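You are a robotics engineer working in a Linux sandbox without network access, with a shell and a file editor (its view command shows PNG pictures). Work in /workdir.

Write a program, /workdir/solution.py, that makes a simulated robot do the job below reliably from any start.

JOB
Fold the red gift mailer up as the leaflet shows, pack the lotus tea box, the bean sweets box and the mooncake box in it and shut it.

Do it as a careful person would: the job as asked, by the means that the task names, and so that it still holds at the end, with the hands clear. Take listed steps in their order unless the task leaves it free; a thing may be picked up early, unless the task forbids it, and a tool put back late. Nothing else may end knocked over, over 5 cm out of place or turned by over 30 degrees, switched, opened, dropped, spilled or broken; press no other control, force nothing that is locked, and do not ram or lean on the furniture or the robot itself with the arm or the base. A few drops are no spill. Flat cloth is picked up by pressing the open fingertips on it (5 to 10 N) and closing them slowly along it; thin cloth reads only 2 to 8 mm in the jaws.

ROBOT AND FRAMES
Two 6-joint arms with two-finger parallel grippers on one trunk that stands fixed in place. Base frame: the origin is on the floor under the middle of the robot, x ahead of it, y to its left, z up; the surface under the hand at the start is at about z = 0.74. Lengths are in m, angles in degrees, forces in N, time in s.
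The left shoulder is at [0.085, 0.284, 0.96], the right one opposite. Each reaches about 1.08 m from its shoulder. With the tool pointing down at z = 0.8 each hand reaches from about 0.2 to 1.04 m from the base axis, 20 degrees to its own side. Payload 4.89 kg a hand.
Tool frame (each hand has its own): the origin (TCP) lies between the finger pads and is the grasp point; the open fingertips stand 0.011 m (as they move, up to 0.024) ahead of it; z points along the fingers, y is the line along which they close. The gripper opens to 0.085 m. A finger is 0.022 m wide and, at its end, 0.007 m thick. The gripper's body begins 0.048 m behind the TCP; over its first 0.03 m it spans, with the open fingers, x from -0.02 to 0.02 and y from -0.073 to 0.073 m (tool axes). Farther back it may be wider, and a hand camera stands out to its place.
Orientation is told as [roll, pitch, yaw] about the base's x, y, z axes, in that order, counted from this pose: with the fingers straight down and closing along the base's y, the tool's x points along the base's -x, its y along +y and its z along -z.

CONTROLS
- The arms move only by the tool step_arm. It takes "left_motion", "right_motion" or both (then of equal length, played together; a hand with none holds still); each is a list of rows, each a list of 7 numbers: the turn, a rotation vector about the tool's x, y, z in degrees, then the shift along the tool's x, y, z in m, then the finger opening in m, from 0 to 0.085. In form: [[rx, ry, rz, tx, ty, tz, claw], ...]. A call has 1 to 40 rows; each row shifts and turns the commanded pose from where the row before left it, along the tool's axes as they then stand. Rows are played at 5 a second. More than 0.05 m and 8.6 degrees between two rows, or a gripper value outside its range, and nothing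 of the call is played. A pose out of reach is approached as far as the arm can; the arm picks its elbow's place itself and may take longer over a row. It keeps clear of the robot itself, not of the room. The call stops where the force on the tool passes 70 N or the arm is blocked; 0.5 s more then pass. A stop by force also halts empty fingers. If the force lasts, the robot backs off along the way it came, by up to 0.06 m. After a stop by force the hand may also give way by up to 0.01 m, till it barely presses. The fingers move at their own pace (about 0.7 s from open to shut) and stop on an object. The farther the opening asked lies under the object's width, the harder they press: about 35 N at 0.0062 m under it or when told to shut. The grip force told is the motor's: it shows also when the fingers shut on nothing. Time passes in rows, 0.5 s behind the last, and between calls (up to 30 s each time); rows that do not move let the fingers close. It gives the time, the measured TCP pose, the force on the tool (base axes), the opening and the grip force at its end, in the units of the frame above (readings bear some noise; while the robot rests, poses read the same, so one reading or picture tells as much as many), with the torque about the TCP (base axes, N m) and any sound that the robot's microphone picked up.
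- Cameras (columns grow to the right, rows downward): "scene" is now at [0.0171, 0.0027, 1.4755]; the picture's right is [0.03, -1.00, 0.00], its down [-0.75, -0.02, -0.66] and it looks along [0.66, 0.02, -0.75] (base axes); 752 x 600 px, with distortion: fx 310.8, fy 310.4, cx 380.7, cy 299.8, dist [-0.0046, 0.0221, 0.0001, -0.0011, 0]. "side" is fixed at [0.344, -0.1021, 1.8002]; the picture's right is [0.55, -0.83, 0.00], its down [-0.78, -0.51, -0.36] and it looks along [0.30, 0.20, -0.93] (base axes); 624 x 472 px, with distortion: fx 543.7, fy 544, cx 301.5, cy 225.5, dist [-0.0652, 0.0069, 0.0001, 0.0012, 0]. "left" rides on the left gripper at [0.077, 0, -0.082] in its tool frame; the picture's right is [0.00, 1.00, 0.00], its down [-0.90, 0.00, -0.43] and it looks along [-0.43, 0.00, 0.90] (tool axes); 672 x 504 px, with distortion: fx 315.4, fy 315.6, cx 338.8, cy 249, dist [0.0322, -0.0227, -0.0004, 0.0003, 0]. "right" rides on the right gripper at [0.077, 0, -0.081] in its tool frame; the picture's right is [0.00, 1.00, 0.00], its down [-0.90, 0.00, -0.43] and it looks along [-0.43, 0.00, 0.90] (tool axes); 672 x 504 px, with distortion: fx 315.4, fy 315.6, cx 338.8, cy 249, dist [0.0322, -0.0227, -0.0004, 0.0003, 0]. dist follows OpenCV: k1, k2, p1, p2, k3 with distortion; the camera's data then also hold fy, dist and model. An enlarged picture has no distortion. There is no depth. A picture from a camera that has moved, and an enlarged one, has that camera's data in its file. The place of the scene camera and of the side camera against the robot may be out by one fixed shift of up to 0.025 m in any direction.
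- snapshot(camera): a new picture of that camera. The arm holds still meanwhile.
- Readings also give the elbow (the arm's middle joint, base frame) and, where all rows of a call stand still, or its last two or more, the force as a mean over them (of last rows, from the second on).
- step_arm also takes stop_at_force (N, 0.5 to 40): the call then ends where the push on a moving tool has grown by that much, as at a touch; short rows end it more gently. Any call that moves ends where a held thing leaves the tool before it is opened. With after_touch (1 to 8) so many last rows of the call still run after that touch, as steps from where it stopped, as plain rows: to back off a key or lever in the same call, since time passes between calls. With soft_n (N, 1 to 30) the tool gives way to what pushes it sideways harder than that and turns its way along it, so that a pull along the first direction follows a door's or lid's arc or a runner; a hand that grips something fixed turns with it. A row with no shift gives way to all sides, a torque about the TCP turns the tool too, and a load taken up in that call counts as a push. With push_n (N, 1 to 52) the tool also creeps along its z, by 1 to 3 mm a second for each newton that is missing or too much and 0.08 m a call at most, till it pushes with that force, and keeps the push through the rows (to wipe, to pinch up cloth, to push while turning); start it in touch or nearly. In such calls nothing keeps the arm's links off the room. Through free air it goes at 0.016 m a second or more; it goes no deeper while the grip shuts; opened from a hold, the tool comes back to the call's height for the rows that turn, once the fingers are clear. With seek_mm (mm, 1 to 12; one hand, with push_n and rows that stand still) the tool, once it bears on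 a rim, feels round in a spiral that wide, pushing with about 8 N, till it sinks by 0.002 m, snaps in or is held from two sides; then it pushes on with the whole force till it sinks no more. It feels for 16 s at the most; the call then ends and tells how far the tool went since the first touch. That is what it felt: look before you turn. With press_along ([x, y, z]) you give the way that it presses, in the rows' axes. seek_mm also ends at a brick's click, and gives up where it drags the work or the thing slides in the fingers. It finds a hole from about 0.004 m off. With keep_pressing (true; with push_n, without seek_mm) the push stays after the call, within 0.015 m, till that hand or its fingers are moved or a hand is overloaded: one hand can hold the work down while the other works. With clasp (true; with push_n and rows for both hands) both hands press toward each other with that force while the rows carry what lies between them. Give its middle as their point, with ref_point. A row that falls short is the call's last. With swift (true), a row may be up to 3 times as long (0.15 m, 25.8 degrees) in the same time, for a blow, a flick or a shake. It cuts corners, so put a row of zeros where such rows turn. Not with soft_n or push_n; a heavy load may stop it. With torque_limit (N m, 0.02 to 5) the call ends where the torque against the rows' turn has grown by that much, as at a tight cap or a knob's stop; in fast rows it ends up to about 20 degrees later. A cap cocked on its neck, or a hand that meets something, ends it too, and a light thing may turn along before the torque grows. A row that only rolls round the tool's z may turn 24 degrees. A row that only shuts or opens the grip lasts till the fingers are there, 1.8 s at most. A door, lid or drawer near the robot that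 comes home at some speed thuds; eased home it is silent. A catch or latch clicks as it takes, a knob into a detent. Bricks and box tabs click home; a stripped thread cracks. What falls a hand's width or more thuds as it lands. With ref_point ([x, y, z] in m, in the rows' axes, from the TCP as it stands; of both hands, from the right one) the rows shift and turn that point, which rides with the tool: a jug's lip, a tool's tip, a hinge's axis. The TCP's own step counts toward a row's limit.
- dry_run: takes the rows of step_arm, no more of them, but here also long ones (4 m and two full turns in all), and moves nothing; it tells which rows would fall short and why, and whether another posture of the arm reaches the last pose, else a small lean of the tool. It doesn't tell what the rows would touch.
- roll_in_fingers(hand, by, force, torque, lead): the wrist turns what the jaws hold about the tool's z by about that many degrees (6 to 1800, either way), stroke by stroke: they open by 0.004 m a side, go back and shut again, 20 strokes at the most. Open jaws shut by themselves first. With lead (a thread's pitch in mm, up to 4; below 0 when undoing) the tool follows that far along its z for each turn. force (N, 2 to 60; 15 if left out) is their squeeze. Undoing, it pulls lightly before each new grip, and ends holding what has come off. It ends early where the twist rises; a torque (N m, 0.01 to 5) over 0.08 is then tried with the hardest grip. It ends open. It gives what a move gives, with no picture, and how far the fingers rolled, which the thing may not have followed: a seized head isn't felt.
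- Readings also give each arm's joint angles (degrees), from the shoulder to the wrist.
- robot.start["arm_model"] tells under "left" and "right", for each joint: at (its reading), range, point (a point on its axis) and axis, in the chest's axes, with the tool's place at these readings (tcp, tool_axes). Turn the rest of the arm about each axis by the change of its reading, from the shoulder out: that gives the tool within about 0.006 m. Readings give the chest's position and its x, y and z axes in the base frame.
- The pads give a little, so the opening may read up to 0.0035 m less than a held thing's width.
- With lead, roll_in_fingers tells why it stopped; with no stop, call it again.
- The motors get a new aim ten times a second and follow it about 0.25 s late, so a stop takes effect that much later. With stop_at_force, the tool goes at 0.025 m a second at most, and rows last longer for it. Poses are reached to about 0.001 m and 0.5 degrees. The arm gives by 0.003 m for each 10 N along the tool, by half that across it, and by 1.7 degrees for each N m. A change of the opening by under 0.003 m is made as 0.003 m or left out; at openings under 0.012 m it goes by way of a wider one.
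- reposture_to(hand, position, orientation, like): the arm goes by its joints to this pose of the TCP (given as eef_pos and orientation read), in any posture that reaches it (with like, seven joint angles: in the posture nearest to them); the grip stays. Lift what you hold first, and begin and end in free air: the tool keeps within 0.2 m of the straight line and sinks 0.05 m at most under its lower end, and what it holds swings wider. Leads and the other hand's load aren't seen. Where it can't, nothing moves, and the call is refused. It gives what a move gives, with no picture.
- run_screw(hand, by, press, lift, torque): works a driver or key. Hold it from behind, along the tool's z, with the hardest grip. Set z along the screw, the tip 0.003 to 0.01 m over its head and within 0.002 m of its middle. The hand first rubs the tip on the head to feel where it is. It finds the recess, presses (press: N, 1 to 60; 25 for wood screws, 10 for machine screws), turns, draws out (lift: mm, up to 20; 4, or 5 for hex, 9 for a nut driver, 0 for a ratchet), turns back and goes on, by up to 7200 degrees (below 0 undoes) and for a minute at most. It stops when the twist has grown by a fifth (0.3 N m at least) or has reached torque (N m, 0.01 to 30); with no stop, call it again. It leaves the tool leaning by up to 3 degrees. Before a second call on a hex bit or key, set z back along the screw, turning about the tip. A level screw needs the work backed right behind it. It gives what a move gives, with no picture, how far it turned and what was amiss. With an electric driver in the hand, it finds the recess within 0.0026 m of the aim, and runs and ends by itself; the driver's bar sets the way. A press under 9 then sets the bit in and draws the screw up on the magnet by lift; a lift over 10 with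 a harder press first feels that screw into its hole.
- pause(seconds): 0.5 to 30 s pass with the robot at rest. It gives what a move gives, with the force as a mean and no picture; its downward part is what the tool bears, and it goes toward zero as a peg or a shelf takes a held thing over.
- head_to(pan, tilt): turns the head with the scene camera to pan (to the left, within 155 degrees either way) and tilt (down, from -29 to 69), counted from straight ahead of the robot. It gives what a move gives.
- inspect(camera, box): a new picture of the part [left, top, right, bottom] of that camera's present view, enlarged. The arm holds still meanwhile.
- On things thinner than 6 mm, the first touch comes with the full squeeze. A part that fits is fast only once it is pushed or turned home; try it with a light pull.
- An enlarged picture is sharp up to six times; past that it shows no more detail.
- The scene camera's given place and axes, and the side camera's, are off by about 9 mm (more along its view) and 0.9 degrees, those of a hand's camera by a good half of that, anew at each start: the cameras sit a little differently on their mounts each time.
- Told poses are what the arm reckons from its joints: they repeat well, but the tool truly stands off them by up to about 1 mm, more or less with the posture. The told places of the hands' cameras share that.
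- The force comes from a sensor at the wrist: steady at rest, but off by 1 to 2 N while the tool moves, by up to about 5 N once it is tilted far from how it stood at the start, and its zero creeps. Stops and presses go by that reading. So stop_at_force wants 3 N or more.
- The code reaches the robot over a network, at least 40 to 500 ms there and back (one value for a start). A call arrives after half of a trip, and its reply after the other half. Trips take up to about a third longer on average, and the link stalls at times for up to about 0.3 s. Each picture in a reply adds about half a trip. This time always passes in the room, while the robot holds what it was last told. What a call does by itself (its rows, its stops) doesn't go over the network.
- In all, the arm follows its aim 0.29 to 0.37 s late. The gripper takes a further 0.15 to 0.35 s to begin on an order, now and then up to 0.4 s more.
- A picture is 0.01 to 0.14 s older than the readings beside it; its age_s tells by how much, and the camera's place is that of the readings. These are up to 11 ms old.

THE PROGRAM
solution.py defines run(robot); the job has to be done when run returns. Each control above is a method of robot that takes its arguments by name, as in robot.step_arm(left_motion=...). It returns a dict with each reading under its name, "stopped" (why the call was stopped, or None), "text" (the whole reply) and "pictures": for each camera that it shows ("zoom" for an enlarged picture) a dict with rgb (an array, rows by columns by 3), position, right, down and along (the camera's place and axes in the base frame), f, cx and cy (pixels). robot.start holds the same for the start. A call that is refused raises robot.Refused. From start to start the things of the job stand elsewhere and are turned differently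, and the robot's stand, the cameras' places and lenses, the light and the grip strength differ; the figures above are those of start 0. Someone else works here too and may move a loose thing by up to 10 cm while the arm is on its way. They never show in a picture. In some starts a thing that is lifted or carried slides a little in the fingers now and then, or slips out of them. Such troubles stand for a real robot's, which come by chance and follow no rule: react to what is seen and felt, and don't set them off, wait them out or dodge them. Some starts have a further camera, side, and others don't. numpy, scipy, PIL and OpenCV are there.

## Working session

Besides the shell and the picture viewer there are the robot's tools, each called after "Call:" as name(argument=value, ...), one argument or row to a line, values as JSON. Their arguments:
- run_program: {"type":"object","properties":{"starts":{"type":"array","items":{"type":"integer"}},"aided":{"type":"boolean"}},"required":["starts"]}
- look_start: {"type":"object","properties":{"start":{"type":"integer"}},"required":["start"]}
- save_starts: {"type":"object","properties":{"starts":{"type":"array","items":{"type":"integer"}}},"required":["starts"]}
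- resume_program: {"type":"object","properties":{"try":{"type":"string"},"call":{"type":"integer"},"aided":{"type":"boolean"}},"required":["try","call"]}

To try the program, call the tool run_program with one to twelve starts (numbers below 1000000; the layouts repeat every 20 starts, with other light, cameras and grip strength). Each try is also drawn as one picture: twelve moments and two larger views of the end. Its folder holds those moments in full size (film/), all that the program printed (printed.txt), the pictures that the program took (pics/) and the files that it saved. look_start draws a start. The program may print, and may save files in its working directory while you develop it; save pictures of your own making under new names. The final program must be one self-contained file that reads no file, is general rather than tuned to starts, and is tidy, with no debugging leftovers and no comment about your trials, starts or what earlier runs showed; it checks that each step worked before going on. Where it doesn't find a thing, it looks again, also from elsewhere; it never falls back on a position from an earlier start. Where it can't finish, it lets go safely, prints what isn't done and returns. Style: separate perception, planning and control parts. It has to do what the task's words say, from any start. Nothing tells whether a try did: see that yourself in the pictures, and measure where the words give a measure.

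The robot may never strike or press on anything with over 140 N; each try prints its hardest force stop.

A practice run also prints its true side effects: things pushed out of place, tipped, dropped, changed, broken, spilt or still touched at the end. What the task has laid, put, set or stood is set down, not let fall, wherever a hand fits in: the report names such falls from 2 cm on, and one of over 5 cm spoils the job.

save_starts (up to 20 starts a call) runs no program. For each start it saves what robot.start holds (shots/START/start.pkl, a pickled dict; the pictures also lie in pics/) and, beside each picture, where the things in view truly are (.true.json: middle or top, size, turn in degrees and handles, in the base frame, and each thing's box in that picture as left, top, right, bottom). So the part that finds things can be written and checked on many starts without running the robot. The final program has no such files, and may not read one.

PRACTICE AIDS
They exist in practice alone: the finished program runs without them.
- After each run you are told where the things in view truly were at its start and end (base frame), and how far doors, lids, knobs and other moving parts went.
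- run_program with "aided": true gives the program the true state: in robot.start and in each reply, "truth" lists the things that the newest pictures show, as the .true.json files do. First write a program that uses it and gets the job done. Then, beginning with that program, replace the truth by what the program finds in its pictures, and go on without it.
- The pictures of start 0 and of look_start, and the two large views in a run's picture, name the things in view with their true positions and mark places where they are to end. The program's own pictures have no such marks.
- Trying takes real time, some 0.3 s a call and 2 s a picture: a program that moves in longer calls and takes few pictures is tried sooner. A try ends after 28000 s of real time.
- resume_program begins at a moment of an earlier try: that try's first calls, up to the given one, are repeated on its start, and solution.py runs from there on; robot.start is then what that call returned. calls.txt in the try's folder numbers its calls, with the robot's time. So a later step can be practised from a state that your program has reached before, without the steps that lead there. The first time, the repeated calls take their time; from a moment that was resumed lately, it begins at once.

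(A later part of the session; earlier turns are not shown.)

```bash
cd /workdir; cat src/f_job.py dev/x1.py dev/x_truth.py dev/build.py
```

```text
# ----------------------------------------------------------------------- job

DOWN = np.array([0.0, 0.0, -1.0])


class Job:
    def survey(self):
        sight = self.sight
        sight.glance()
        pictures = []
        x, y, _ = sight.table.local(sight.mailer().point((0, 40, 0)))
        f = Frame(sight.table.point((x, 0, 0)), sight.table.yaw)
        for pose in (pose_at((170, max(y - 30, 160), 200), -90, (25, 0), 85),
                     pose_at((150, np.clip(y, 110, 150), 170), 0, (8, 0), 85)):
            self.arms.go({hand: f.seen_from(hand)(pose) for hand in HAND_NAME})
            pictures += sight.hand_pictures()
        self.arms.trim()
        return sight.calibrate(pictures)

    def stand_by(self):
        f = self.sight.mailer()
        self.arms.go({hand: f.seen_from(hand)(pose_at((170, -60, 170), -90, (25, 0), 85)) for hand in HAND_NAME})
        self.arms.trim()

    def press(self, hand, pose, force=18):
        self.arms.press({hand: pose}, force)

    def slide(self, hand, goal):
        """Drag the mailer by its floor till its middle lies at `goal`."""
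        arms = self.arms
        f = self.sight.mailer().seen_from(-hand)
        finger = f(pose_pushing((0, 0, CARD), DOWN, 180, (-15, -6)))
        arms.go({hand: [shifted(finger, z=110), shifted(finger, z=30), shifted(finger, z=3)]})
        self.press(hand, finger, 11)
        for _ in range(4):
            way = (goal - self.sight.mailer().origin)[:2]
            if np.hypot(*way) < 3:
                break
            arms.go({hand: shifted(arms.aim[hand], *way * 1.1)}, step=12)
            self.log('slid')
        arms.go({hand: shifted(arms.aim[hand], z=110)})
        self.stand_by()

    def overhang(self, hand, local, by, x):
        """Slide the mailer till its point `local` stands out `by` over the table's edge."""
        f, table = self.sight.mailer(), self.sight.table
        y = table.local(f.origin)[1] - table.local(f.point(local))[1] - by
        self.slide(hand, table.point((x, y, 0)))

    def raise_back_wall(self):
        arms, f = self.arms, self.sight.mailer()

        def lever(z):
            return pose_pushing((-30, -106, z), DOWN, 180, (-15, 0))

        def peg(angle, x=54, r=203):
            way = np.array([0, -sin(angle), cos(angle)])
            point = np.array([x, HALF_DEPTH + r * cos(angle), CARD / 2 + r * sin(angle)])
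            return pose_pushing(point, way, 190, blend(angle, (30, (68, 14)), (100, (50, 0))))

        arms.go({LEFT: f([lever(120), lever(12)]), RIGHT: f([shifted(peg(10, 110), z=120), peg(10, 110)])})
        arms.go({LEFT: f(lever(-6))}, step=6)
        self.log('levered', f)
        arms.go({RIGHT: f(peg(10))}, step=20)
        hold = pose_pushing((-30, 12, CARD), DOWN, 180, (-15, -15))
        arms.go({LEFT: f([lever(-2), lever(2), lever(25), shifted(hold, z=30), shifted(hold, z=12), shifted(hold, z=3)])})
        self.press(LEFT, f(hold))
        self.log('hold', f)
        arms.go({RIGHT: f([peg(x) for x in steps(10, 80, 9)] + [peg(x) for x in steps(80, 36, 11)])})
        self.log('fold', f)
        aside = pose_pushing((-150, -26, CARD), DOWN, 180, (-28, 0), 34)
        arms.go({LEFT: f([shifted(hold, z=20), shifted(aside, z=20), shifted(aside, z=3)])})
        self.press(LEFT, f(aside))
        for a, b in ((36, 100), (100, 146)):
            arms.go({RIGHT: f([peg(x) for x in steps(a, b, 9)])})
            self.log('fold', f)
        arms.wait(4)
        arms.go({RIGHT: f([peg(x) for x in steps(146, 70, 10)] + [peg(70, 190)])})
        arms.go({LEFT: f(shifted(aside, z=40))})
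        self.stand_by()
        self.log('done!', f)

    def raise_front_wall(self):
        arms, f = self.arms, self.sight.mailer()

        def under(angle, r=50):
            way = np.array([0, sin(angle), cos(angle)])
            point = np.array([-24, -HALF_DEPTH - r * cos(angle), CARD / 2 + r * sin(angle)]) - way * CARD / 2
            lean = blend(angle, (20, (-12, -35)), (90, (-25, -12)))
            return pose_with_finger(point, (0, -1, 0), 180, lean, blend(angle, (20, 60), (70, 34)))

        hold = pose_pushing((28, 12, CARD), DOWN, -90, (35, 0))
        start = under(-22, 56)
        arms.go({LEFT: f([shifted(start, y=-42, z=120), shifted(start, y=-42, z=40), shifted(start, y=-14), start]),
                 RIGHT: f([shifted(hold, x=60, y=-20, z=150), shifted(hold, z=30), shifted(hold, z=3)])})
        self.press(RIGHT, f(hold))
        self.log('hold', f)
        for a, b in ((-22, 20), (20, 60), (60, 100), (100, 140)):
            arms.go({LEFT: f([under(x, blend(x, (-22, 56), (20, 53), (60, 50))) for x in steps(a, b, 8)])})
            self.log('fold', f)
        arms.wait(4)
        arms.go({LEFT: f([under(x) for x in steps(140, 70, 10)] + [shifted(under(70), z=60)])})
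        arms.go({LEFT: f(shifted(under(70), x=-60, z=90)), RIGHT: f([shifted(hold, z=30), shifted(hold, x=40, z=100)])})
        self.stand_by()
        self.log('done!', f)

    def fold_ears(self, side):
        arms, f = self.arms, self.sight.mailer().seen_from(side)
        hold = pose_pushing((-25, 0, CARD), DOWN, 180, (-28, -3))
        arms.go({-side: f([shifted(hold, x=-40, y=-20, z=110), shifted(hold, z=30), shifted(hold, z=3)]),
                 side: f(pose_at((190, -100, 130), -90, (45, 0)))})
        self.press(-side, f(hold))
        for end, wall in ((-1, "front"), (1, "back")):
            lean_out = 90 - self.sight.angle(wall + " wall")

            def push(angle, r=38):
                ear = np.array([r * cos(angle), -end * r * sin(angle), 0])
                way = np.array([-sin(angle), -end * cos(angle), 0])
                point = np.array([90, end * (HALF_DEPTH + 22 * sin(lean_out)), 16]) + ear - way * CARD / 2
                return pose_pushing(point, way, -90, blend(angle, (-5, (48, 0)), (45, (40, -22 * (end > 0)))))

            start = push(-28)
            arms.go({side: f([shifted(start, x=60, z=70), start])})
            self.log('near', f)
            for a, b in ((-28, 100), (100, 146)):
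                arms.go({side: f([push(x) for x in steps(a, b, 12)])})
                self.log('fold', f)
            arms.wait(3)
            arms.go({side: f([push(x) for x in steps(146, 62, 17)] + [shifted(push(62), x=25, y=end * 8, z=25), shifted(push(62), x=80, z=80)])})
            self.log('ear!', f)
        arms.go({-side: f([shifted(hold, z=30), shifted(hold, x=-40, y=-20, z=110)])})
        self.stand_by()

    def roll_side(self, side):
        arms, f = self.arms, self.sight.mailer().seen_from(side)
        hold = pose_pushing((-25, 2, CARD), DOWN, 180, (-28, -3))
        hinge = np.array([HALF_WIDTH, 0, CARD / 2])

        def lift(angle):
            r = blend(angle, (-10, 123), (10, 116))
            way = np.array([-sin(angle), 0, cos(angle)])
            point = hinge + [r * cos(angle), blend(angle, (12, -46), (60, 0)), r * sin(angle)] - way * CARD / 2
            return pose_pushing(point, way, -90, (blend(angle, (20, 52), (90, 35)), 0))

        def over(angle, r=52):
            way = np.array([-sin(angle), 0, cos(angle)])
            point = np.array([HALF_WIDTH - 4, 0, HEIGHT + 4]) + [r * cos(angle), 0, r * sin(angle)] - way * CARD / 2
            lean = blend(angle, (90, 35), (180, 12), (215, 0))
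            return pose_with_finger(point, (-1, 0, 0), -90, (lean, 0), blend(angle, (120, 0), (170, 70)), outer=angle < 0)

        start = lift(-10)
        arms.go({-side: f([shifted(hold, x=-40, y=-20, z=110), shifted(hold, z=30), shifted(hold, z=3)]),
                 side: f([shifted(start, x=50, z=100), shifted(start, x=50, z=15), shifted(start, x=22), start])})
        self.press(-side, f(hold))
        self.log('near', f)
        for a, b in ((-10, 30), (30, 60), (60, 90)):
            arms.go({side: f([lift(x) for x in steps(a, b, 8)])})
            self.log('lift', f)
        for a, b in ((105, 120), (120, 150), (150, 180), (180, 205), (205, 225)):
            arms.go({side: f([over(x) for x in steps(a, b, 10)])})
            self.log('over', f)
        for gap, z in ((45, 24), (30, 20), (18, 18), (8, 18), (4, 18)):
            arms.go({side: f(pose_with_finger((HALF_WIDTH + 1.5 if gap > 9 else 89.85 + gap / 2, 0, z), (1, 0, 0), -90, (0, 0), gap))}, step=10)
            self.log('squeeze', f)
        arms.go({side: f([pose_at((90, 0, 18), -90, gap=30), pose_at((90, 0, 110), -90, gap=30), pose_at((200, 0, 130), -90, (30, 0))])})
        arms.go({-side: f([shifted(hold, z=30), shifted(hold, x=-40, y=-20, z=110)])})
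        self.stand_by()
        self.log('rolled!', f)
def run(robot):
    J=devjob(robot); old=J.stand_by
    def sb(): old(); shoot(J,'sb',('left','right')); J.log('standby!')
    J.stand_by=sb
    try:
        dev_survey(J)
        J.stand_by()
        J.overhang(LEFT,(-30,-119.5,0),42,0)
        J.raise_back_wall(); J.raise_front_wall(); J.fold_ears(RIGHT); J.fold_ears(LEFT)
        J.overhang(LEFT,(212,-51,0),24,-80)
        shoot(J,'pre',('right',))
        J.roll_side(RIGHT)
    except Trouble as e: J.log('TROUBLE '+str(e))


# ---- development only
import os, builtins, time
try: SID=int(os.getcwd().split('start')[-1].split('_')[0])
except Exception: SID=0
_log=open('log.txt','w')
def print(*a,**k): builtins.print(*a,file=_log,flush=True)
EDGES=[.475,.343,.415,.525,.435,.365,.465,.445,.335,.455,.385,.405,.52,.405,.325,.375,.405,.555,.415,.475]
class Spy:
    def __init__(s,robot):
        s.r=robot; s.old={}; s.start=robot.start; s.Refused=robot.Refused; s.T={}; s.n=0; s.t0=time.time(); s.notes=[]; s.last=robot.start; s.note(robot.start)
        s.edge=robot.edge if type(robot).__name__=='Sim' else {18:.380}.get(SID%20,EDGES[SID%20])
    def note(s,r):
        for t in r.get('truth') or []: s.T[t['name'].replace('red gift mailer ','')]=t
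        s.seen=[t['name'].replace('red gift mailer ','') for t in r.get('truth') or []]
        if 'left_eef_pos' in r:
            s.last=r
            if s.n: s.notes+=[l[:200] for l in r['text'].split('\n') if not l.startswith(('t:','left_','right_','chest','head pan')) and 'joints allow' not in l]
        return r
    def __getattr__(s,k):
        f=getattr(s.r,k)
        def g(**a):
            s.n+=1; return s.note(f(**a))
        return g
    def frame(s):
        m=s.T['red gift mailer']; return Frame((m['centre'][0]*1000,m['centre'][1]*1000,740),m['yaw'])
    def angles(s): return {k:t['now'] for k,t in s.T.items() if 'now' in t}
def show(job,tag='',F=None):
    s=job.arms.robot; F=F or s.frame(); o=[]
    for h in (LEFT,RIGHT):
        t=F.local(job.arms.pose(h)[:3])
        if np.abs(t[:2]).max()<270 and t[2]<240: o.append(f"{'LR'[h>0]} {t[0]:.0f},{t[1]:.0f},{t[2]:.1f} F"+','.join(f'{x:.0f}' for x in job.arms.force(h)@F.axes)+(f" w{job.arms.pose(h)[6]:.0f}" if job.arms.pose(h)[6]>1.5 else ''))
    ab=lambda k:''.join(w[0] for w in k.split()) if k!='lid' else k
    m=s.T['red gift mailer']; old=getattr(s,'old',{}); A=s.angles()
    ch={ab(k):round(v) for k,v in A.items() if abs(v-old.get(k,0))>1.5 or tag.endswith('!') and abs(v)>1.5}; s.old={k:(v if ab(k) in ch else old.get(k,0)) for k,v in A.items()}
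    print(f"#{s.n} {tag} t{s.last['t']:.0f}",' | '.join(o),f"@{m['centre'][0]*1000-s.edge*1000:.0f},{m['centre'][1]*1000:.0f},{m['yaw']:.0f}"+(f" tilt{m['tilt']:.0f}" if m.get('tilt') else ''),' '.join(f'{k}{v}' for k,v in ch.items()),*s.notes); s.notes=[]
class TruthSight:
    def __init__(s,spy): s.spy=spy; s.table=Frame((spy.edge*1000,0,740),-90)
    def mailer(s): return s.spy.frame()
    def angle(s,name): return s.spy.angles().get(name,0)
    def box(s,name):
        t=s.spy.T[name]; return Frame((t['centre'][0]*1000,t['centre'][1]*1000,740),t['yaw'])

import pickle
def shoot(J,tag,cams=('left','right','zoom')):
    s=J.arms.robot
    if type(s.r).__name__=='Sim': return
    P={}
    for c in cams:
        if c=='zoom':
            k=s.start['pictures']['scene'] if 'scene' in s.start.get('pictures',{}) else s.snapshot(camera='scene')['pictures']['scene']
            q=(s.frame().point((0,20,50))/1000-k['position'])@np.array([k['right'],k['down'],k['along']]).T; u,v=k['cx']+k['f']*q[0]/q[2],k['cy']+k['f']*q[1]/q[2]
            P[c]=s.inspect(camera='scene',box=[int(u-100),int(v-80),int(u+100),int(v+80)])['pictures']['zoom']
        else: P[c]=s.snapshot(camera=c)['pictures'][c]
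    pickle.dump(dict(pics=P,truth=dict(s.T),reading={k:v for k,v in s.last.items() if k not in('pictures','truth')}),open(f'look_{s.n:03d}_{tag}.pkl','wb'))
def devjob(robot):
    spy=Spy(robot); J=Job.__new__(Job); J.arms=Arms(spy); J.sight=TruthSight(spy); J.log=lambda tag='',F=None:show(J,tag,F); return J

def dev_survey(J):
    spy=J.arms.robot
    if type(spy.r).__name__=='Sim': return
    T=J.sight; J.sight=V=Sight(spy); keep=[]; hp=V.hand_pictures
    sup=J.survey(); F=spy.frame()
    print('survey',sup,'err',(V.mailer().origin-F.origin).round(1),round(wrap(V.state['yaw']-F.yaw),1),'edge',V.table.origin[0].round(1),round(V.table.yaw,2),[m.round(1).tolist() for m in V.mounts.values()])
    pickle.dump(V.mounts,open('mounts.pkl','wb')); J.sight=T; T.table=V.table; spy.edge=V.table.origin[0]/1000
import sys,glob
def source(extra=()):
    return ''.join(open(f).read() for f in sorted(glob.glob('/workdir/src/*.py')))+''.join(open('/workdir/dev/'+f).read() for f in extra)
if __name__=='__main__': open('/workdir/solution.py','w').write(source(sys.argv[1:]))
```

```bash
cd /workdir; cat src/c_vision.py; cat dev/st.py dev/vt.py dev/logs.sh /tmp/t2.py /tmp/t1.py
```

```text
# ---------------------------------------------------------------- perception

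class Picture:
    """A camera picture.  `mount` corrects the camera's told place: a turn and a shift in its own axes."""

    def __init__(self, camera, data, mount):
        self.camera, self.mount = camera, mount
        self.told_position = np.array(data["position"], float) * 1000
        u, _, v = np.linalg.svd(np.array([data["right"], data["down"], data["along"]], float))
        self.told_axes = u @ v
        self.focal = np.array([data["f"], data.get("fy", data["f"])], float)
        self.centre = np.array([data["cx"], data["cy"]], float)
        self.distortion = np.array(data.get("dist", np.zeros(5)), float)
        self.rgb = cv2.GaussianBlur(np.asarray(data["rgb"], np.float32), (0, 0), 0.6)
        red, green, _ = np.moveaxis(self.rgb, 2, 0)
        self.excess = red - green
        self.redness = self.excess / (red + green + 20)
        evidence = np.where(self.redness > 0.2, 1, -0.7 * (green > 60)).astype(np.float32)   # a dark hand hides things
        self.evidence = cv2.resize(evidence, None, fx=0.5, fy=0.5, interpolation=cv2.INTER_AREA)

    def place(self):
        return self.told_position + self.mount[3:] @ self.told_axes, turn(self.mount[:3], 1) @ self.told_axes

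    def project(self, points):
        position, axes = self.place()
        q = (np.asarray(points) - position) @ axes.T
        x, y = np.moveaxis(np.clip(q[..., :2] / np.maximum(q[..., 2:], 1), -1.6, 1.6), -1, 0)
        k1, k2, p1, p2, k3 = self.distortion
        r = np.minimum(x * x + y * y, 2.5)
        radial = 1 + r * (k1 + r * (k2 + r * k3))
        bent = np.stack([x * radial + 2 * p1 * x * y + p2 * (r + 2 * x * x),
                         y * radial + 2 * p2 * x * y + p1 * (r + 2 * y * y)], -1)
        return self.centre + self.focal * bent

    def rays(self, pixels):
        flat = ((np.asarray(pixels, float) - self.centre) / self.focal).reshape(-1, 1, 2)
        flat = cv2.undistortPoints(flat, np.eye(3), self.distortion).reshape(-1, 2)
        return np.c_[flat, np.ones(len(flat))] @ self.place()[1]

    def on_level(self, pixels, z):
        """Where the pixels' rays meet the level plane at the height z."""
        position, rays = self.place()[0], self.rays(pixels)
        return position + rays * ((z - position[2]) / np.minimum(rays[:, 2], -1e-3))[:, None]

    def shows(self, pixels, margin=4):
        return np.all((pixels > margin) & (pixels < np.array(self.excess.shape[::-1]) - 1 - margin), -1)

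    @staticmethod
    def sample(image, pixels):
        pixels = pixels.astype(np.float32)
        return cv2.remap(image, pixels[..., 0], pixels[..., 1], cv2.INTER_LINEAR, borderMode=cv2.BORDER_REPLICATE)

    def profiles(self, image, pixels, normals, offsets):
        return self.sample(image, pixels[:, None] + normals[:, None] * offsets[None, :, None])


def peaks(strength, offsets):
    """The offset, finer than the grid, and the height of each row's highest peak."""
    rows, i = np.arange(len(strength)), strength[:, 1:-1].argmax(1) + 1
    before, top, after = strength[rows, i - 1], strength[rows, i], strength[rows, i + 1]
    nudge = np.clip(0.5 * (before - after) / np.minimum(before - 2 * top + after, -1e-6), -0.5, 0.5)
    return offsets[i] + nudge * (offsets[1] - offsets[0]), top


def gauss_newton_step(values, spreads, prior, residuals, scale):
    """Improve `values` (a list of (container, key)) on robustly weighted residuals and a Gaussian prior."""
    now = residuals()
    jacobian = np.zeros((len(now), len(values)))
    for i, (holder, key) in enumerate(values):
        holder[key] += 0.05
        jacobian[:, i] = (residuals() - now) / 0.05
        holder[key] -= 0.05
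    drift = np.array([holder[key] for holder, key in values]) - prior
    step = np.zeros(len(values))
    for _ in range(4):
        weights = 1 / (1 + ((now + jacobian @ step) / scale) ** 2) ** 2 / 4
        step = -np.linalg.solve(jacobian.T @ (jacobian * weights[:, None]) + np.diag(spreads ** -2.0),
                                jacobian.T @ (now * weights) + drift / spreads ** 2)
    for (holder, key), change in zip(values, step):
        holder[key] += change


def card_depths(placed, origin, rays):
    """For each panel and ray, the multiple of the ray at which it meets the panel, or infinity."""
    depths = np.full((len(PANELS), len(rays)), np.inf)
    for row, (name, panel) in zip(depths, PANELS.items()):
        axes, offset = placed[name]
        start, ways = (origin - offset) @ axes, rays @ axes
        depth = -start[2] / np.where(np.abs(ways[:, 2]) < 1e-9, 1e-9, ways[:, 2])
        inside = ((start + ways * depth[:, None]) @ panel.normals.T <= panel.reaches + 0.7).all(1) & (depth > 0)
        row[inside] = depth[inside]
    return depths


class Marks:
    """The points of the mailer that should show in a picture, on its outline or on a pale line."""

    def __init__(self, picture, state):
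        self.picture = picture
        placed, eye = placed_panels(state), picture.place()[0]
        groups = [(name, panel.rim, panel.rim_normals, False) for name, panel in PANELS.items()]
        groups.append(("floor", SLOTS, np.tile([1.0, 0, 0], (len(SLOTS), 1)), True))
        panel, flat, spot, across, line, usable = map(np.concatenate, zip(*(
            self.candidates(placed, eye, state["z"], *group) for group in groups)))
        pixels = picture.project(spot)
        usable &= picture.shows(pixels)
        panel, flat, spot, across, line, pixels = (a[usable] for a in (panel, flat, spot, across, line, pixels))
        normals = picture.project(spot + across) - pixels
        normals /= np.maximum(np.linalg.norm(normals, axis=1), 1e-9)[:, None]
        pixel_size = (np.linalg.norm(spot - eye, axis=1) / picture.focal[0])[:, None]
        depths = card_depths(placed, eye, spot - eye)
        depths[panel, np.arange(len(panel))] = np.inf
        hidden = depths.min(0) < 0.985
        backed, fronted = (np.isfinite(card_depths(placed, eye, spot + across * pixel_size * k - eye)).any(0)
                           for k in (4, -2.5))
        keep = ~hidden & fronted & (line | ~backed)
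        self.panel, self.flat, self.normals, self.line = panel[keep], flat[keep], normals[keep], (line & backed)[keep]
        self.across = across[keep]

    @staticmethod
    def candidates(placed, eye, table, name, rim, rim_normals, slot):
        axes, offset = placed[name]
        view = (eye - offset) @ axes - rim
        view /= np.linalg.norm(view, axis=1)[:, None]
        facing, cut_facing = view[:, 2], (view * rim_normals).sum(1)
        pale = np.abs(rim_normals[:, 1]) > 0.5     # cuts across the flutes are cream, cuts along them red
        line = slot | pale & (cut_facing > 0.45) & ((rim @ axes[2] + offset[2]) > table + 12)
        depth = np.where(line, 0, np.where((cut_facing > 0) & ~pale, -1, 1) * np.sign(facing) * CARD / 2)
        flat = rim + depth[:, None] * [0, 0, 1]
        across = np.cross(np.cross(rim_normals, (0, 0, 1)), view)
        across *= np.sign((across * rim_normals).sum(1))[:, None]
        across /= np.maximum(np.linalg.norm(across, axis=1), 1e-9)[:, None]
        usable = line | (np.abs(facing) > 0.15)
        index = np.full(len(rim), list(PANELS).index(name))
        return index, flat, flat @ axes.T + offset, across @ axes.T, line, usable

    def pixels(self, placed):
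        axes, offsets = map(np.array, zip(*placed.values()))
        return self.picture.project(np.einsum("nij,nj->ni", axes[self.panel], self.flat) + offsets[self.panel])

    def seek(self, placed, reach):
        """Look along each mark's normal for its edge or line."""
        pixels, picture = self.pixels(placed), self.picture
        self.found, self.targets = np.zeros(len(pixels), bool), pixels
        if not len(pixels):
            return
        offsets = steps(-reach, reach, 0.5)

        def at(image, shift):
            return picture.profiles(image, pixels, self.normals, offsets + shift)

        inner, outer = at(picture.redness, -2.5), at(picture.redness, 2.5)
        fall = (at(picture.excess, -0.75) - at(picture.excess, 0.75)) / 25
        edge = np.minimum(fall, 1 + fall / 10) * (inner > 0.17) * (outer < 0.15) * (inner - outer > 0.13)
        inner, outer = at(picture.redness, -3.5), at(picture.redness, 3.5)
        dip = (np.minimum(inner, outer) - (at(picture.redness, -0.7) + at(picture.redness, 0.7)) / 2) / 0.15
        line = np.minimum(dip, 1 + dip / 10) * (np.minimum(inner, outer) > 0.2)
        strength = np.where(self.line[:, None], line, edge) * (1 - 0.03 * (offsets / reach) ** 2)
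        offset, height = peaks(strength, offsets)
        self.found = (height > 0.35) & (np.abs(offset) < reach - 0.6)
        self.targets = pixels + self.normals * offset[:, None]

    def misfit(self, placed):
        return ((self.pixels(placed) - self.targets) * self.normals).sum(1)[self.found]


def fit_mailer(pictures, state, spreads, mounts=(), reaches=(12, 8, 5, 3, 3, 3)):
    """Refine the state's entries named in `spreads`, and the given mounts, on the pictures' edges.

    Returns, for each panel, how many marks should show and how many of them do.
    """
    values = [(state, key) for key in spreads] + [(mount, i) for mount in mounts for i in range(6)]
    sigmas = np.array(list(spreads.values()) + [0.6, 0.6, 0.6, 5, 5, 5] * len(mounts), float)
    prior = np.array([state[key] for key in spreads] + [0] * 6 * len(mounts), float)

    def residuals():
        placed = placed_panels(state)
        return np.concatenate([m.misfit(placed) for m in marks])

    for reach in reaches:
        marks = [Marks(picture, state) for picture in pictures]
        for m in marks:
            m.seek(placed_panels(state), reach)
        gauss_newton_step(values, sigmas, prior, residuals, max(1.2, reach / 2.5))
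    panel = np.concatenate([m.panel for m in marks])
    good = np.concatenate([m.panel[m.found] for m in marks])[np.abs(residuals()) < 1.5]
    return {name: np.array([np.sum(panel == i), np.sum(good == i)]) for i, name in enumerate(PANELS)}


def find_table_edge(pictures, z):
    """The table's near edge as a frame: x along the edge to the right, y onto the table."""
    xs, ys = steps(150, 800, 1), steps(-450, 450, 10)
    grid = np.stack([*np.meshgrid(xs, ys), np.full((len(ys), len(xs)), z)], -1)
    points = []
    for picture in pictures:
        pixels = picture.project(grid)
        seen = cv2.erode(picture.shows(pixels).astype(np.uint8), np.ones((1, 25), np.uint8)) > 0
        redness = picture.sample(picture.redness, pixels)
        mean = cv2.blur(redness, (9, 1))
        before, after = np.roll(mean, 7, 1), np.roll(mean, -7, 1)
        lit = cv2.erode(picture.sample(picture.rgb[..., 1].copy(), pixels), np.ones((1, 25), np.uint8)) > 45
        fall = (np.roll(redness, 1, 1) - np.roll(redness, -1, 1)) * (
            seen & lit & (before - after > 0.07) & (after < -0.05) & (np.abs(before - 0.05) < 0.1))
        x, height = peaks(fall, xs)
        points += [(a, b) for a, b, h in zip(x, ys, height) if h > 0.012]
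    points = np.array(points).reshape(-1, 2)
    lines = [(x - slope * y, slope) for x, y in points[::3] for slope in steps(-0.06, 0.06, 0.01)]
    near = max((np.abs(points[:, 0] - x - slope * points[:, 1]) < 3 for x, slope in lines), key=np.sum, default=[])
    if np.sum(near) < 12:
        return None
    slope, x = np.polyfit(points[near, 1], points[near, 0], 1)
    return Frame((x, 0, z), -90 - np.degrees(slope))


def overlap(pictures, state):
    """How well the mailer's silhouette covers what is red and spares what is not."""
    placed = placed_panels(state)
    outlines = [panel.outline @ placed[name][0].T + placed[name][1] for name, panel in PANELS.items()]
    ends = np.cumsum([len(outline) for outline in outlines])[:-1]
    total = 0.0
    for picture in pictures:
        mask = np.zeros(picture.evidence.shape, np.uint8)
        for polygon in np.split(((picture.project(np.vstack(outlines)) - 0.5) * 4).astype(np.int32), ends):
            cv2.fillConvexPoly(mask, polygon, 1, cv2.LINE_8, 3)
        total += cv2.mean(picture.evidence, mask)[0] * cv2.countNonZero(mask)
    return total


def climb(pictures, state, strides, halvings=2):
    """The state nearby with the best overlap, and that overlap."""
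    best = overlap(pictures, state)
    for scale in 0.5 ** np.arange(halvings + 1):
        improved = True
        while improved:
            improved = False
            for key, stride in strides.items():
                for change in (stride * scale, -stride * scale):
                    trial = {**state, key: state[key] + change}
                    score = overlap(pictures, trial)
                    if score > best:
                        best, state, improved = score, trial, True
                        break
    return best, state


def search_mailer(pictures, state):
    """The mailer's place, sought at every turn round the largest patch of red."""
    patches = []
    for picture in pictures:
        red = cv2.morphologyEx((picture.redness > 0.2).astype(np.uint8), cv2.MORPH_OPEN, np.ones((5, 5), np.uint8))
        _, _, stats, middles = cv2.connectedComponentsWithStats(red)
        patches += [(area, picture.on_level([middle], state["z"])[0])
                    for area, middle in zip(stats[1:, cv2.CC_STAT_AREA], middles[1:])]
    if not patches:
        raise Trouble("the mailer is not in sight")
    middle = max(patches, key=lambda patch: patch[0])[1]
    trials = []
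    for yaw in range(-180, 180, 20):
        x, y, _ = middle - turn_z(yaw) @ (0, 45, 0)
        trials.append(climb(pictures, {**state, "x": x, "y": y, "yaw": yaw}, {"x": 24, "y": 24, "yaw": 8}, 1))
    return climb(pictures, max(trials, key=lambda trial: trial[0])[1], {"x": 6, "y": 6, "yaw": 2}, 1)[1]


class Sight:
    """Takes pictures and keeps what they tell about the table, the mailer and the boxes."""

    def __init__(self, robot):
        self.robot = robot
        self.mounts = {camera: np.zeros(6) for camera in ("left", "right", "scene")}
        self.state = {"x": 0.0, "y": 0.0, "z": 740.0, "yaw": 0.0, **{name: 0.0 for name in PANELS if name != "floor"}}
        self.table = None

    def picture(self, camera):
        return Picture(camera, self.robot.snapshot(camera=camera)["pictures"][camera], self.mounts[camera])

    def hand_pictures(self):
        return [self.picture(camera) for camera in HAND_NAME.values()]

    def mailer(self):
        return Frame([self.state[key] for key in "xyz"], self.state["yaw"])

    def angle(self, panel):
        return self.state[panel]

    def glance(self):
        """Find the blank and the table's edge roughly, with the head's camera."""
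        scene = [self.picture("scene")]
        self.state = search_mailer(scene, self.state)
        self.table = find_table_edge(scene, self.state["z"])

    def calibrate(self, pictures):
        """Fit the hand cameras' mounts together with the flat blank's place, then find the table's edge."""
        self.state = climb(pictures, self.state, {"x": 12, "y": 12, "yaw": 3})[1]
        support = fit_mailer(pictures, self.state, {"x": 20, "y": 20, "yaw": 5, "z": 1},
                             [self.mounts[camera] for camera in HAND_NAME.values()], (14, 12, 8, 5, 3, 3, 3))
        behind = [p for p in pictures if self.table.local(p.place()[0])[1] > 30]
        self.table = find_table_edge(behind, self.state["z"])
        return sum(support.values())
"""run stages on the stand-in; states are cached by name"""
import sys,os,time,builtins,copy,traceback; sys.path.insert(0,'/workdir/dev')
from sim import *
from build import source
os.makedirs('/tmp/off',exist_ok=True); os.chdir('/tmp/off')
def load(extra=('x_truth.py',)):
    G={'__name__':'sol'}; src=source(extra); open('/tmp/off/sol.py','w').write(src); exec(compile(src,'/tmp/off/sol.py','exec'),G); G['print']=lambda *a,**k:builtins.print(*a); return G
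FAR={'lotus tea box':(.62,-.45,0),'bean sweets box':(.62,.42,0),'mooncake box':(.72,.42,0)}
def new(edge=.415,y=0,yaw=-90,back=.027,**kw):
    kw.setdefault('boxes',FAR); S=Sim(18,pose=(edge+back,y,yaw),edge=edge,**kw); S.film=0.2; return S
def save(S,n): pickle.dump((S.edge,S.d.qpos.copy(),S.d.ctrl.copy(),S.d.mocap_pos.copy(),S.d.mocap_quat.copy(),S.cr.rest,S.cr.peak,S.cmd,S.aim,S.q,S.locked),open(f'/tmp/off/{n}.pkl','wb'))
def restore(n,**kw):
    e,q,c,mp,mq,r,p,cmd,aim,Q,lk=pickle.load(open(f'/tmp/off/{n}.pkl','rb')); S=new(e,**kw)
    S.d.qpos[:]=q; S.d.qvel[:]=0; S.d.ctrl[:]=c; S.d.mocap_pos[:]=mp; S.d.mocap_quat[:]=mq; S.cr.rest=r; S.cr.peak=p; S.cmd=cmd; S.aim=aim; S.q=Q; S.locked=lk
    S.tick(0.05); S.start={**S.start,**S.read()}; S.frames=[]; return S
def job(G,S):
    spy=G['Spy'](S); J=G['Job'].__new__(G['Job']); J.arms=G['Arms'](spy); J.sight=G['TruthSight'](spy); J.log=lambda tag='',F=None:G['show'](J,tag,F); return J
def attempt(f,*a):
    try: f(*a); return True
    except Exception as e: print('FAILED',repr(e),f.__self__.arms.robot.notes); (type(e).__name__!='Trouble') and traceback.print_exc(); return False
def sheet(S,times=None,n=6,cols=3,**kw):
    kw.setdefault('size',(420,340)); kw.setdefault('scale',800); kw.setdefault('az',200); kw.setdefault('el',25); kw.setdefault('centre',(S.edge+.04,0,.82)); S.sheet('/tmp/s.png',times=times,n=n,cols=cols,**kw)
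import sys; sys.path.insert(0,'/workdir/dev')
from st import *
G=load(); globals().update({k:v for k,v in G.items() if not k.startswith('__') and k not in('print','Sim')})
def truth_state(T):
    m=T['red gift mailer']; s={n:T.get(n,{}).get('now',0) for n in PANELS if n!='floor'}; s.update(x=m['centre'][0]*1000,y=m['centre'][1]*1000,z=740,yaw=m['yaw']); return s
def overlay(p,state,k=1,reach=3):
    m=Marks(p,state); pl=placed_panels(state); m.seek(pl,reach); im=cv2.resize(p.rgb.clip(0,255).astype(np.uint8),None,fx=k,fy=k,interpolation=cv2.INTER_CUBIC)
    e=np.abs(((m.pixels(pl)-m.targets)*m.normals).sum(1))
    for u,f,l,x in zip(m.pixels(pl),m.found,m.line,e):
        cv2.circle(im,tuple(np.round((u+.5)*k-.5).astype(int).tolist()),1,(0,0,0) if not f else (255,255,0) if x>1.5 else (0,255,255) if l else (0,0,255),-1)
    return im
def grid(ims,cols,path='/tmp/s.png'):
    ims=[cv2.resize(i,ims[0].shape[1::-1]) for i in ims]
    while len(ims)%cols: ims.append(ims[0]*0)
    cv2.imwrite(path,np.vstack([np.hstack(ims[i:i+cols]) for i in range(0,len(ims),cols)])[...,::-1])
ab=lambda k:''.join(w[0] for w in k.split()) if ' ' in k else k
#!/bin/bash
n=$(ls runs | tail -1 | cut -d_ -f1)
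for d in $(ls -d runs/${1:-$n}_* | sort -V); do echo "== $d"; cat $d/log.txt; tail -5 $d/printed.txt; done
import sys; sys.path.insert(0,'/workdir/dev')
from st import *
G=load(('x_truth.py',sys.argv[1])); S=Sim(int(sys.argv[2]),edge=float(sys.argv[3]) if len(sys.argv)>3 else None); S.film=0.2; G['run'](S); print(S.events); save(S,'end')
import sys; sys.path.insert(0,'/workdir/dev')
from st import *
G=load(); S=new(.415,back=.08); J=job(G,S); t=time.time()
L=J.log; J.log=lambda tag='',F=None: L(tag,F) if tag.endswith('!') else 0
attempt(J.raise_back_wall); save(S,'bw'); 
attempt(J.raise_front_wall); save(S,'fw')
attempt(J.fold_ears,1); attempt(J.fold_ears,-1); save(S,'ears'); J.log=L
attempt(J.slide,-1,np.array([415+27,0])); save(S,'B'); t0=S.d.time; S.frames=[]; S.film=0.2
attempt(J.roll_side,1); save(S,'r1'); print(S.events)
```

Call:
run_program(
  starts=[18],
  aided=true,
)

```text
start 18: the program ran to its end; ended at 155 s after 68 calls; force stops 0; side effects: gift box is still touched; picture: runs/014_start18/film.png
truly, at the start (base frame, m): red gift mailer middle [0.619, -0.025, 0.741], turned -83.0 degrees; lotus tea box middle [0.548, -0.388, 0.75], turned -63.0 degrees; red gift mailer inside top [0.623, -0.024, 0.743], turned -83.0 degrees; bean sweets box middle [0.614, 0.307, 0.749], turned -77.0 degrees; mooncake box middle [0.768, 0.234, 0.751], turned -139.0 degrees; red gift mailer right inner wall middle [0.642, -0.218, 0.741], turned to 0.0 degrees (shut 90.0, open 0.0); red gift mailer right wall top middle [0.638, -0.184, 0.741], turned to 0.0 degrees (shut 90.0, open 0.0); red gift mailer left inner wall middle [0.597, 0.168, 0.741], turned to 0.0 degrees (shut 90.0, open 0.0); red gift mailer right outer wall middle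 [0.634, -0.149, 0.741], turned to -0.0 degrees (shut 90.0, open 0.0); red gift mailer right front ear middle [0.547, -0.149, 0.741], turned to -0.0 degrees (shut 90.0, open 0.0); red gift mailer left wall top middle [0.601, 0.134, 0.741], turned to 0.0 degrees (shut 90.0, open 0.0); red gift mailer right back ear middle [0.719, -0.129, 0.741], turned to 0.0 degrees (shut 90.0, open 0.0); red gift mailer left outer wall middle [0.605, 0.099, 0.741], turned to -0.0 degrees (shut 90.0, open 0.0); red gift mailer left front ear middle [0.52, 0.079, 0.741], turned to -0.0 degrees (shut 90.0, open 0.0); red gift mailer left back ear middle [0.692, 0.1, 0.741], turned to 0.0 degrees (shut 90.0, open 0.0); red gift mailer right lid wing middle [0.805, -0.109, 0.741], turned to 0.0 degrees (shut 90.0, open 0.0)
truly, at the end (base frame, m): red gift mailer middle [0.459, 0.002, 0.741], turned -83.0 degrees; lotus tea box middle [0.548, -0.388, 0.75], turned -63.0 degrees; red gift mailer inside top [0.463, 0.002, 0.743], turned -83.0 degrees; bean sweets box middle [0.614, 0.307, 0.749], turned -77.0 degrees; mooncake box middle [0.768, 0.234, 0.751], turned -139.0 degrees; red gift mailer right front ear middle [0.431, -0.095, 0.777], turned to 83.1 degrees (shut 90.0, open 0.0); red gift mailer right back ear middle [0.512, -0.086, 0.778], turned to 82.8 degrees (shut 90.0, open 0.0); red gift mailer front wall middle [0.396, -0.006, 0.772], turned to 76.7 degrees (shut 90.0, open 0.0); red gift mailer back wall middle [0.525, 0.01, 0.772], turned to 72.1 degrees (shut 90.0, open 0.0); red gift mailer right outer wall middle [0.474, -0.122, 0.742], turned to 0.0 degrees (shut 90.0, open 0.0); red gift mailer left front ear middle [0.382, 0.108, 0.771], turned to -1.0 degrees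 (shut 90.0, open 0.0); red gift mailer right wall top middle [0.479, -0.157, 0.742], turned to -0.0 degrees (shut 90.0, open 0.0); red gift mailer lid middle [0.55, 0.013, 0.854], turned to 1.1 degrees (shut 90.0, open 0.0); red gift mailer left inner wall middle [0.436, 0.194, 0.742], turned to 0.0 degrees (shut 90.0, open 0.0); red gift mailer right lid wing middle [0.563, -0.092, 0.854], turned to 0.0 degrees (shut 90.0, open 0.0); red gift mailer left wall top middle [0.44, 0.16, 0.742], turned to 0.0 degrees (shut 90.0, open 0.0)
truly, parts that move: red gift mailer right inner wall turns from 90 (shut) to 0 (open) degrees: 0 at the start, 0 to 0 on the way, -0 at the end; red gift mailer right wall top turns from 90 (shut) to 0 (open) degrees: 0 at the start, 0 to 0 on the way, -0 at the end; red gift mailer left inner wall turns from 90 (shut) to 0 (open) degrees: 0 at the start, 0 to 0 on the way, 0 at the end; red gift mailer right outer wall turns from 90 (shut) to 0 (open) degrees: -0 at the start, -0 to -0 on the way, 0 at the end; red gift mailer right front ear turns from 90 (shut) to 0 (open) degrees: -0 at the start, -5.7 to 144.2 on the way, 83.1 at the end; red gift mailer left wall top turns from 90 (shut) to 0 (open) degrees: 0 at the start, 0 to 1 on the way, 0 at the end; red gift mailer right back ear turns from 90 (shut) to 0 (open) degrees: 0 at the start, -1.2 to 144.1 on the way, 82.8 at the end; red gift mailer left outer wall turns from 90 (shut) to 0 (open) degrees: -0 at the start, -0 to 1.5 on the way, 0 at the end
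```

```bash
cd /workdir; bash dev/logs.sh; ls runs/014_start18
```

```text
== runs/014_start18
survey [1485 1359] err [-0.2  0.1  0.8] -0.2 edge 380.5 -90.03 [[-0.3, 0.2, 0.3, -2.7, 1.0, -0.9], [0.4, -0.5, 0.8, 3.5, 0.2, 0.4], [0.0, 0.0, 0.0, 0.0, 0.0, 0.0]]
#10 standby! t13 L -170,-60,169.8 F-0,-0,1 w85 | R 170,-60,169.8 F1,-0,-0 w85 @239,-25,-83 
#14 slid t25 L -11,-28,4.9 F-0,2,13 | R 208,80,169.8 F1,-1,0 w85 @96,-5,-83 
#15 slid t26 L -12,-30,5.1 F0,3,11 | R 213,93,169.9 F1,-1,-0 w85 @82,-1,-83 
#19 standby! t32 L -170,-60,170.1 F0,-0,1 w85 | R 170,-59,170.1 F0,-1,-0 w85 @81,0,-83 
#21 levered t39 L -30,-106,-2.1 F0,0,4 | R 110,259,25.8 F2,-2,2 @78,0,-83 tilt12 fw-4
#25 hold t46 L -31,12,5.0 F-3,-2,18 | R 54,259,26.1 F2,-2,2 @80,0,-82 fw0 bw8 lid6
#26 fold t50 L -31,12,5.0 F-2,-3,19 | R 54,229,110.5 F2,-2,2 @80,0,-82 bw36 lid2 tf2
#29 fold t56 L -150,-26,7.0 F-1,-2,20 w34 | R 54,29,202.6 F2,-1,1 @78,1,-82 tilt2 bw95 lid9
#30 fold t59 L -150,-26,7.0 F-0,-4,20 w35 | R 54,-106,124.3 F1,-1,2 @78,1,-82 lid13
#36 standby! t73 L -170,-61,169.4 F-0,-0,1 w85 | R 170,-60,170.0 F1,-1,-0 w85 @78,1,-83 bw76 lid1 tf2
#36 done! t73 L -172,-63,169.4 F-0,-0,1 w85 | R 169,-63,170.0 F1,-1,-0 w85 @78,1,-83 bw76 tf2
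#39 hold t82 L -26,-84,-3.5 F-3,-1,1 w60 | R 27,13,4.4 F1,-6,19 @78,1,-83 
#40 fold t84 L -27,-83,35.4 F-4,-2,-3 w60 | R 27,14,4.4 F1,-3,19 @78,1,-83 fw26
#41 fold t87 L -25,-65,51.5 F-1,-3,-1 w39 | R 28,15,4.3 F1,-1,18 @79,2,-83 fw61
#42 fold t89 L -25,-34,55.2 F0,-4,1 w35 | R 27,15,4.3 F1,-0,19 @80,2,-83 fw97
#43 fold t91 L -25,-4,41.3 F-1,-5,7 w35 | R 27,15,4.3 F0,-0,18 @80,2,-83 rfe-4 lfe-4 fw137
#49 standby! t105 L -170,-59,170.4 F-0,-0,1 w85 | R 169,-59,169.6 F1,-1,0 w85 @79,1,-83 rfe-1 lfe-1 fw80 bw75
#49 done! t105 L -170,-58,170.4 F-0,-0,1 w85 | R 169,-58,169.6 F1,-1,0 w85 @79,1,-83 fw80 bw75
#52 near t114 L -25,-0,7.3 F-1,-4,18 | R 117,-90,15.9 F1,-2,1 @79,1,-83 
#53 fold t118 L -25,-0,7.3 F-1,-2,17 | R 92,-22,16.5 F3,-1,1 @79,1,-83 rfe96 fw84
#54 fold t120 L -25,-0,7.3 F-2,-3,17 | R 66,-28,16.7 F2,-1,1 @79,1,-83 rfe144 fw78
#56 ear! t127 L -25,-0,7.3 F-2,-2,17 | R 197,-33,95.8 F1,-1,1 @79,1,-83 rfe83 fw77 bw75
#57 near t129 L -25,-0,7.3 F-1,-3,17 | R 117,92,16.5 F2,-1,1 @79,1,-83 
#58 fold t132 L -25,-0,7.3 F-1,-2,17 | R 90,24,16.7 F1,-1,1 @79,1,-83 rbe98 bw83
#59 fold t134 L -25,-0,7.3 F-1,-2,17 | R 65,31,16.2 F1,-2,2 @79,1,-83 rbe144 bw74
#61 ear! t141 L -25,-0,7.3 F-2,-2,17 | R 199,34,96.3 F0,-1,2 @79,1,-83 rfe83 rbe144 fw77 bw72
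#65 standby! t147 L -170,-60,170.1 F0,-0,1 w85 | R 170,-60,170.0 F0,-1,1 w85 @79,2,-83 rfe83 rbe83 fw77 bw72
#68 TROUBLE a move was cut short: out of reach t155 L -180,-94,94.2 F-1,-0,2 | R 24,0,7.9 F1,-4,16 @79,2,-83  left hand out of reach, approached as far as the arm can: row 2 (row 2: the arm would meet the robot's body; short by 0.009 m and 1.0 degrees)
calls.txt
film
film.png
log.txt
look_010_sb.pkl
look_019_sb.pkl
look_036_sb.pkl
look_049_sb.pkl
look_065_sb.pkl
mounts.pkl
pics
printed.txt
solution.py
```

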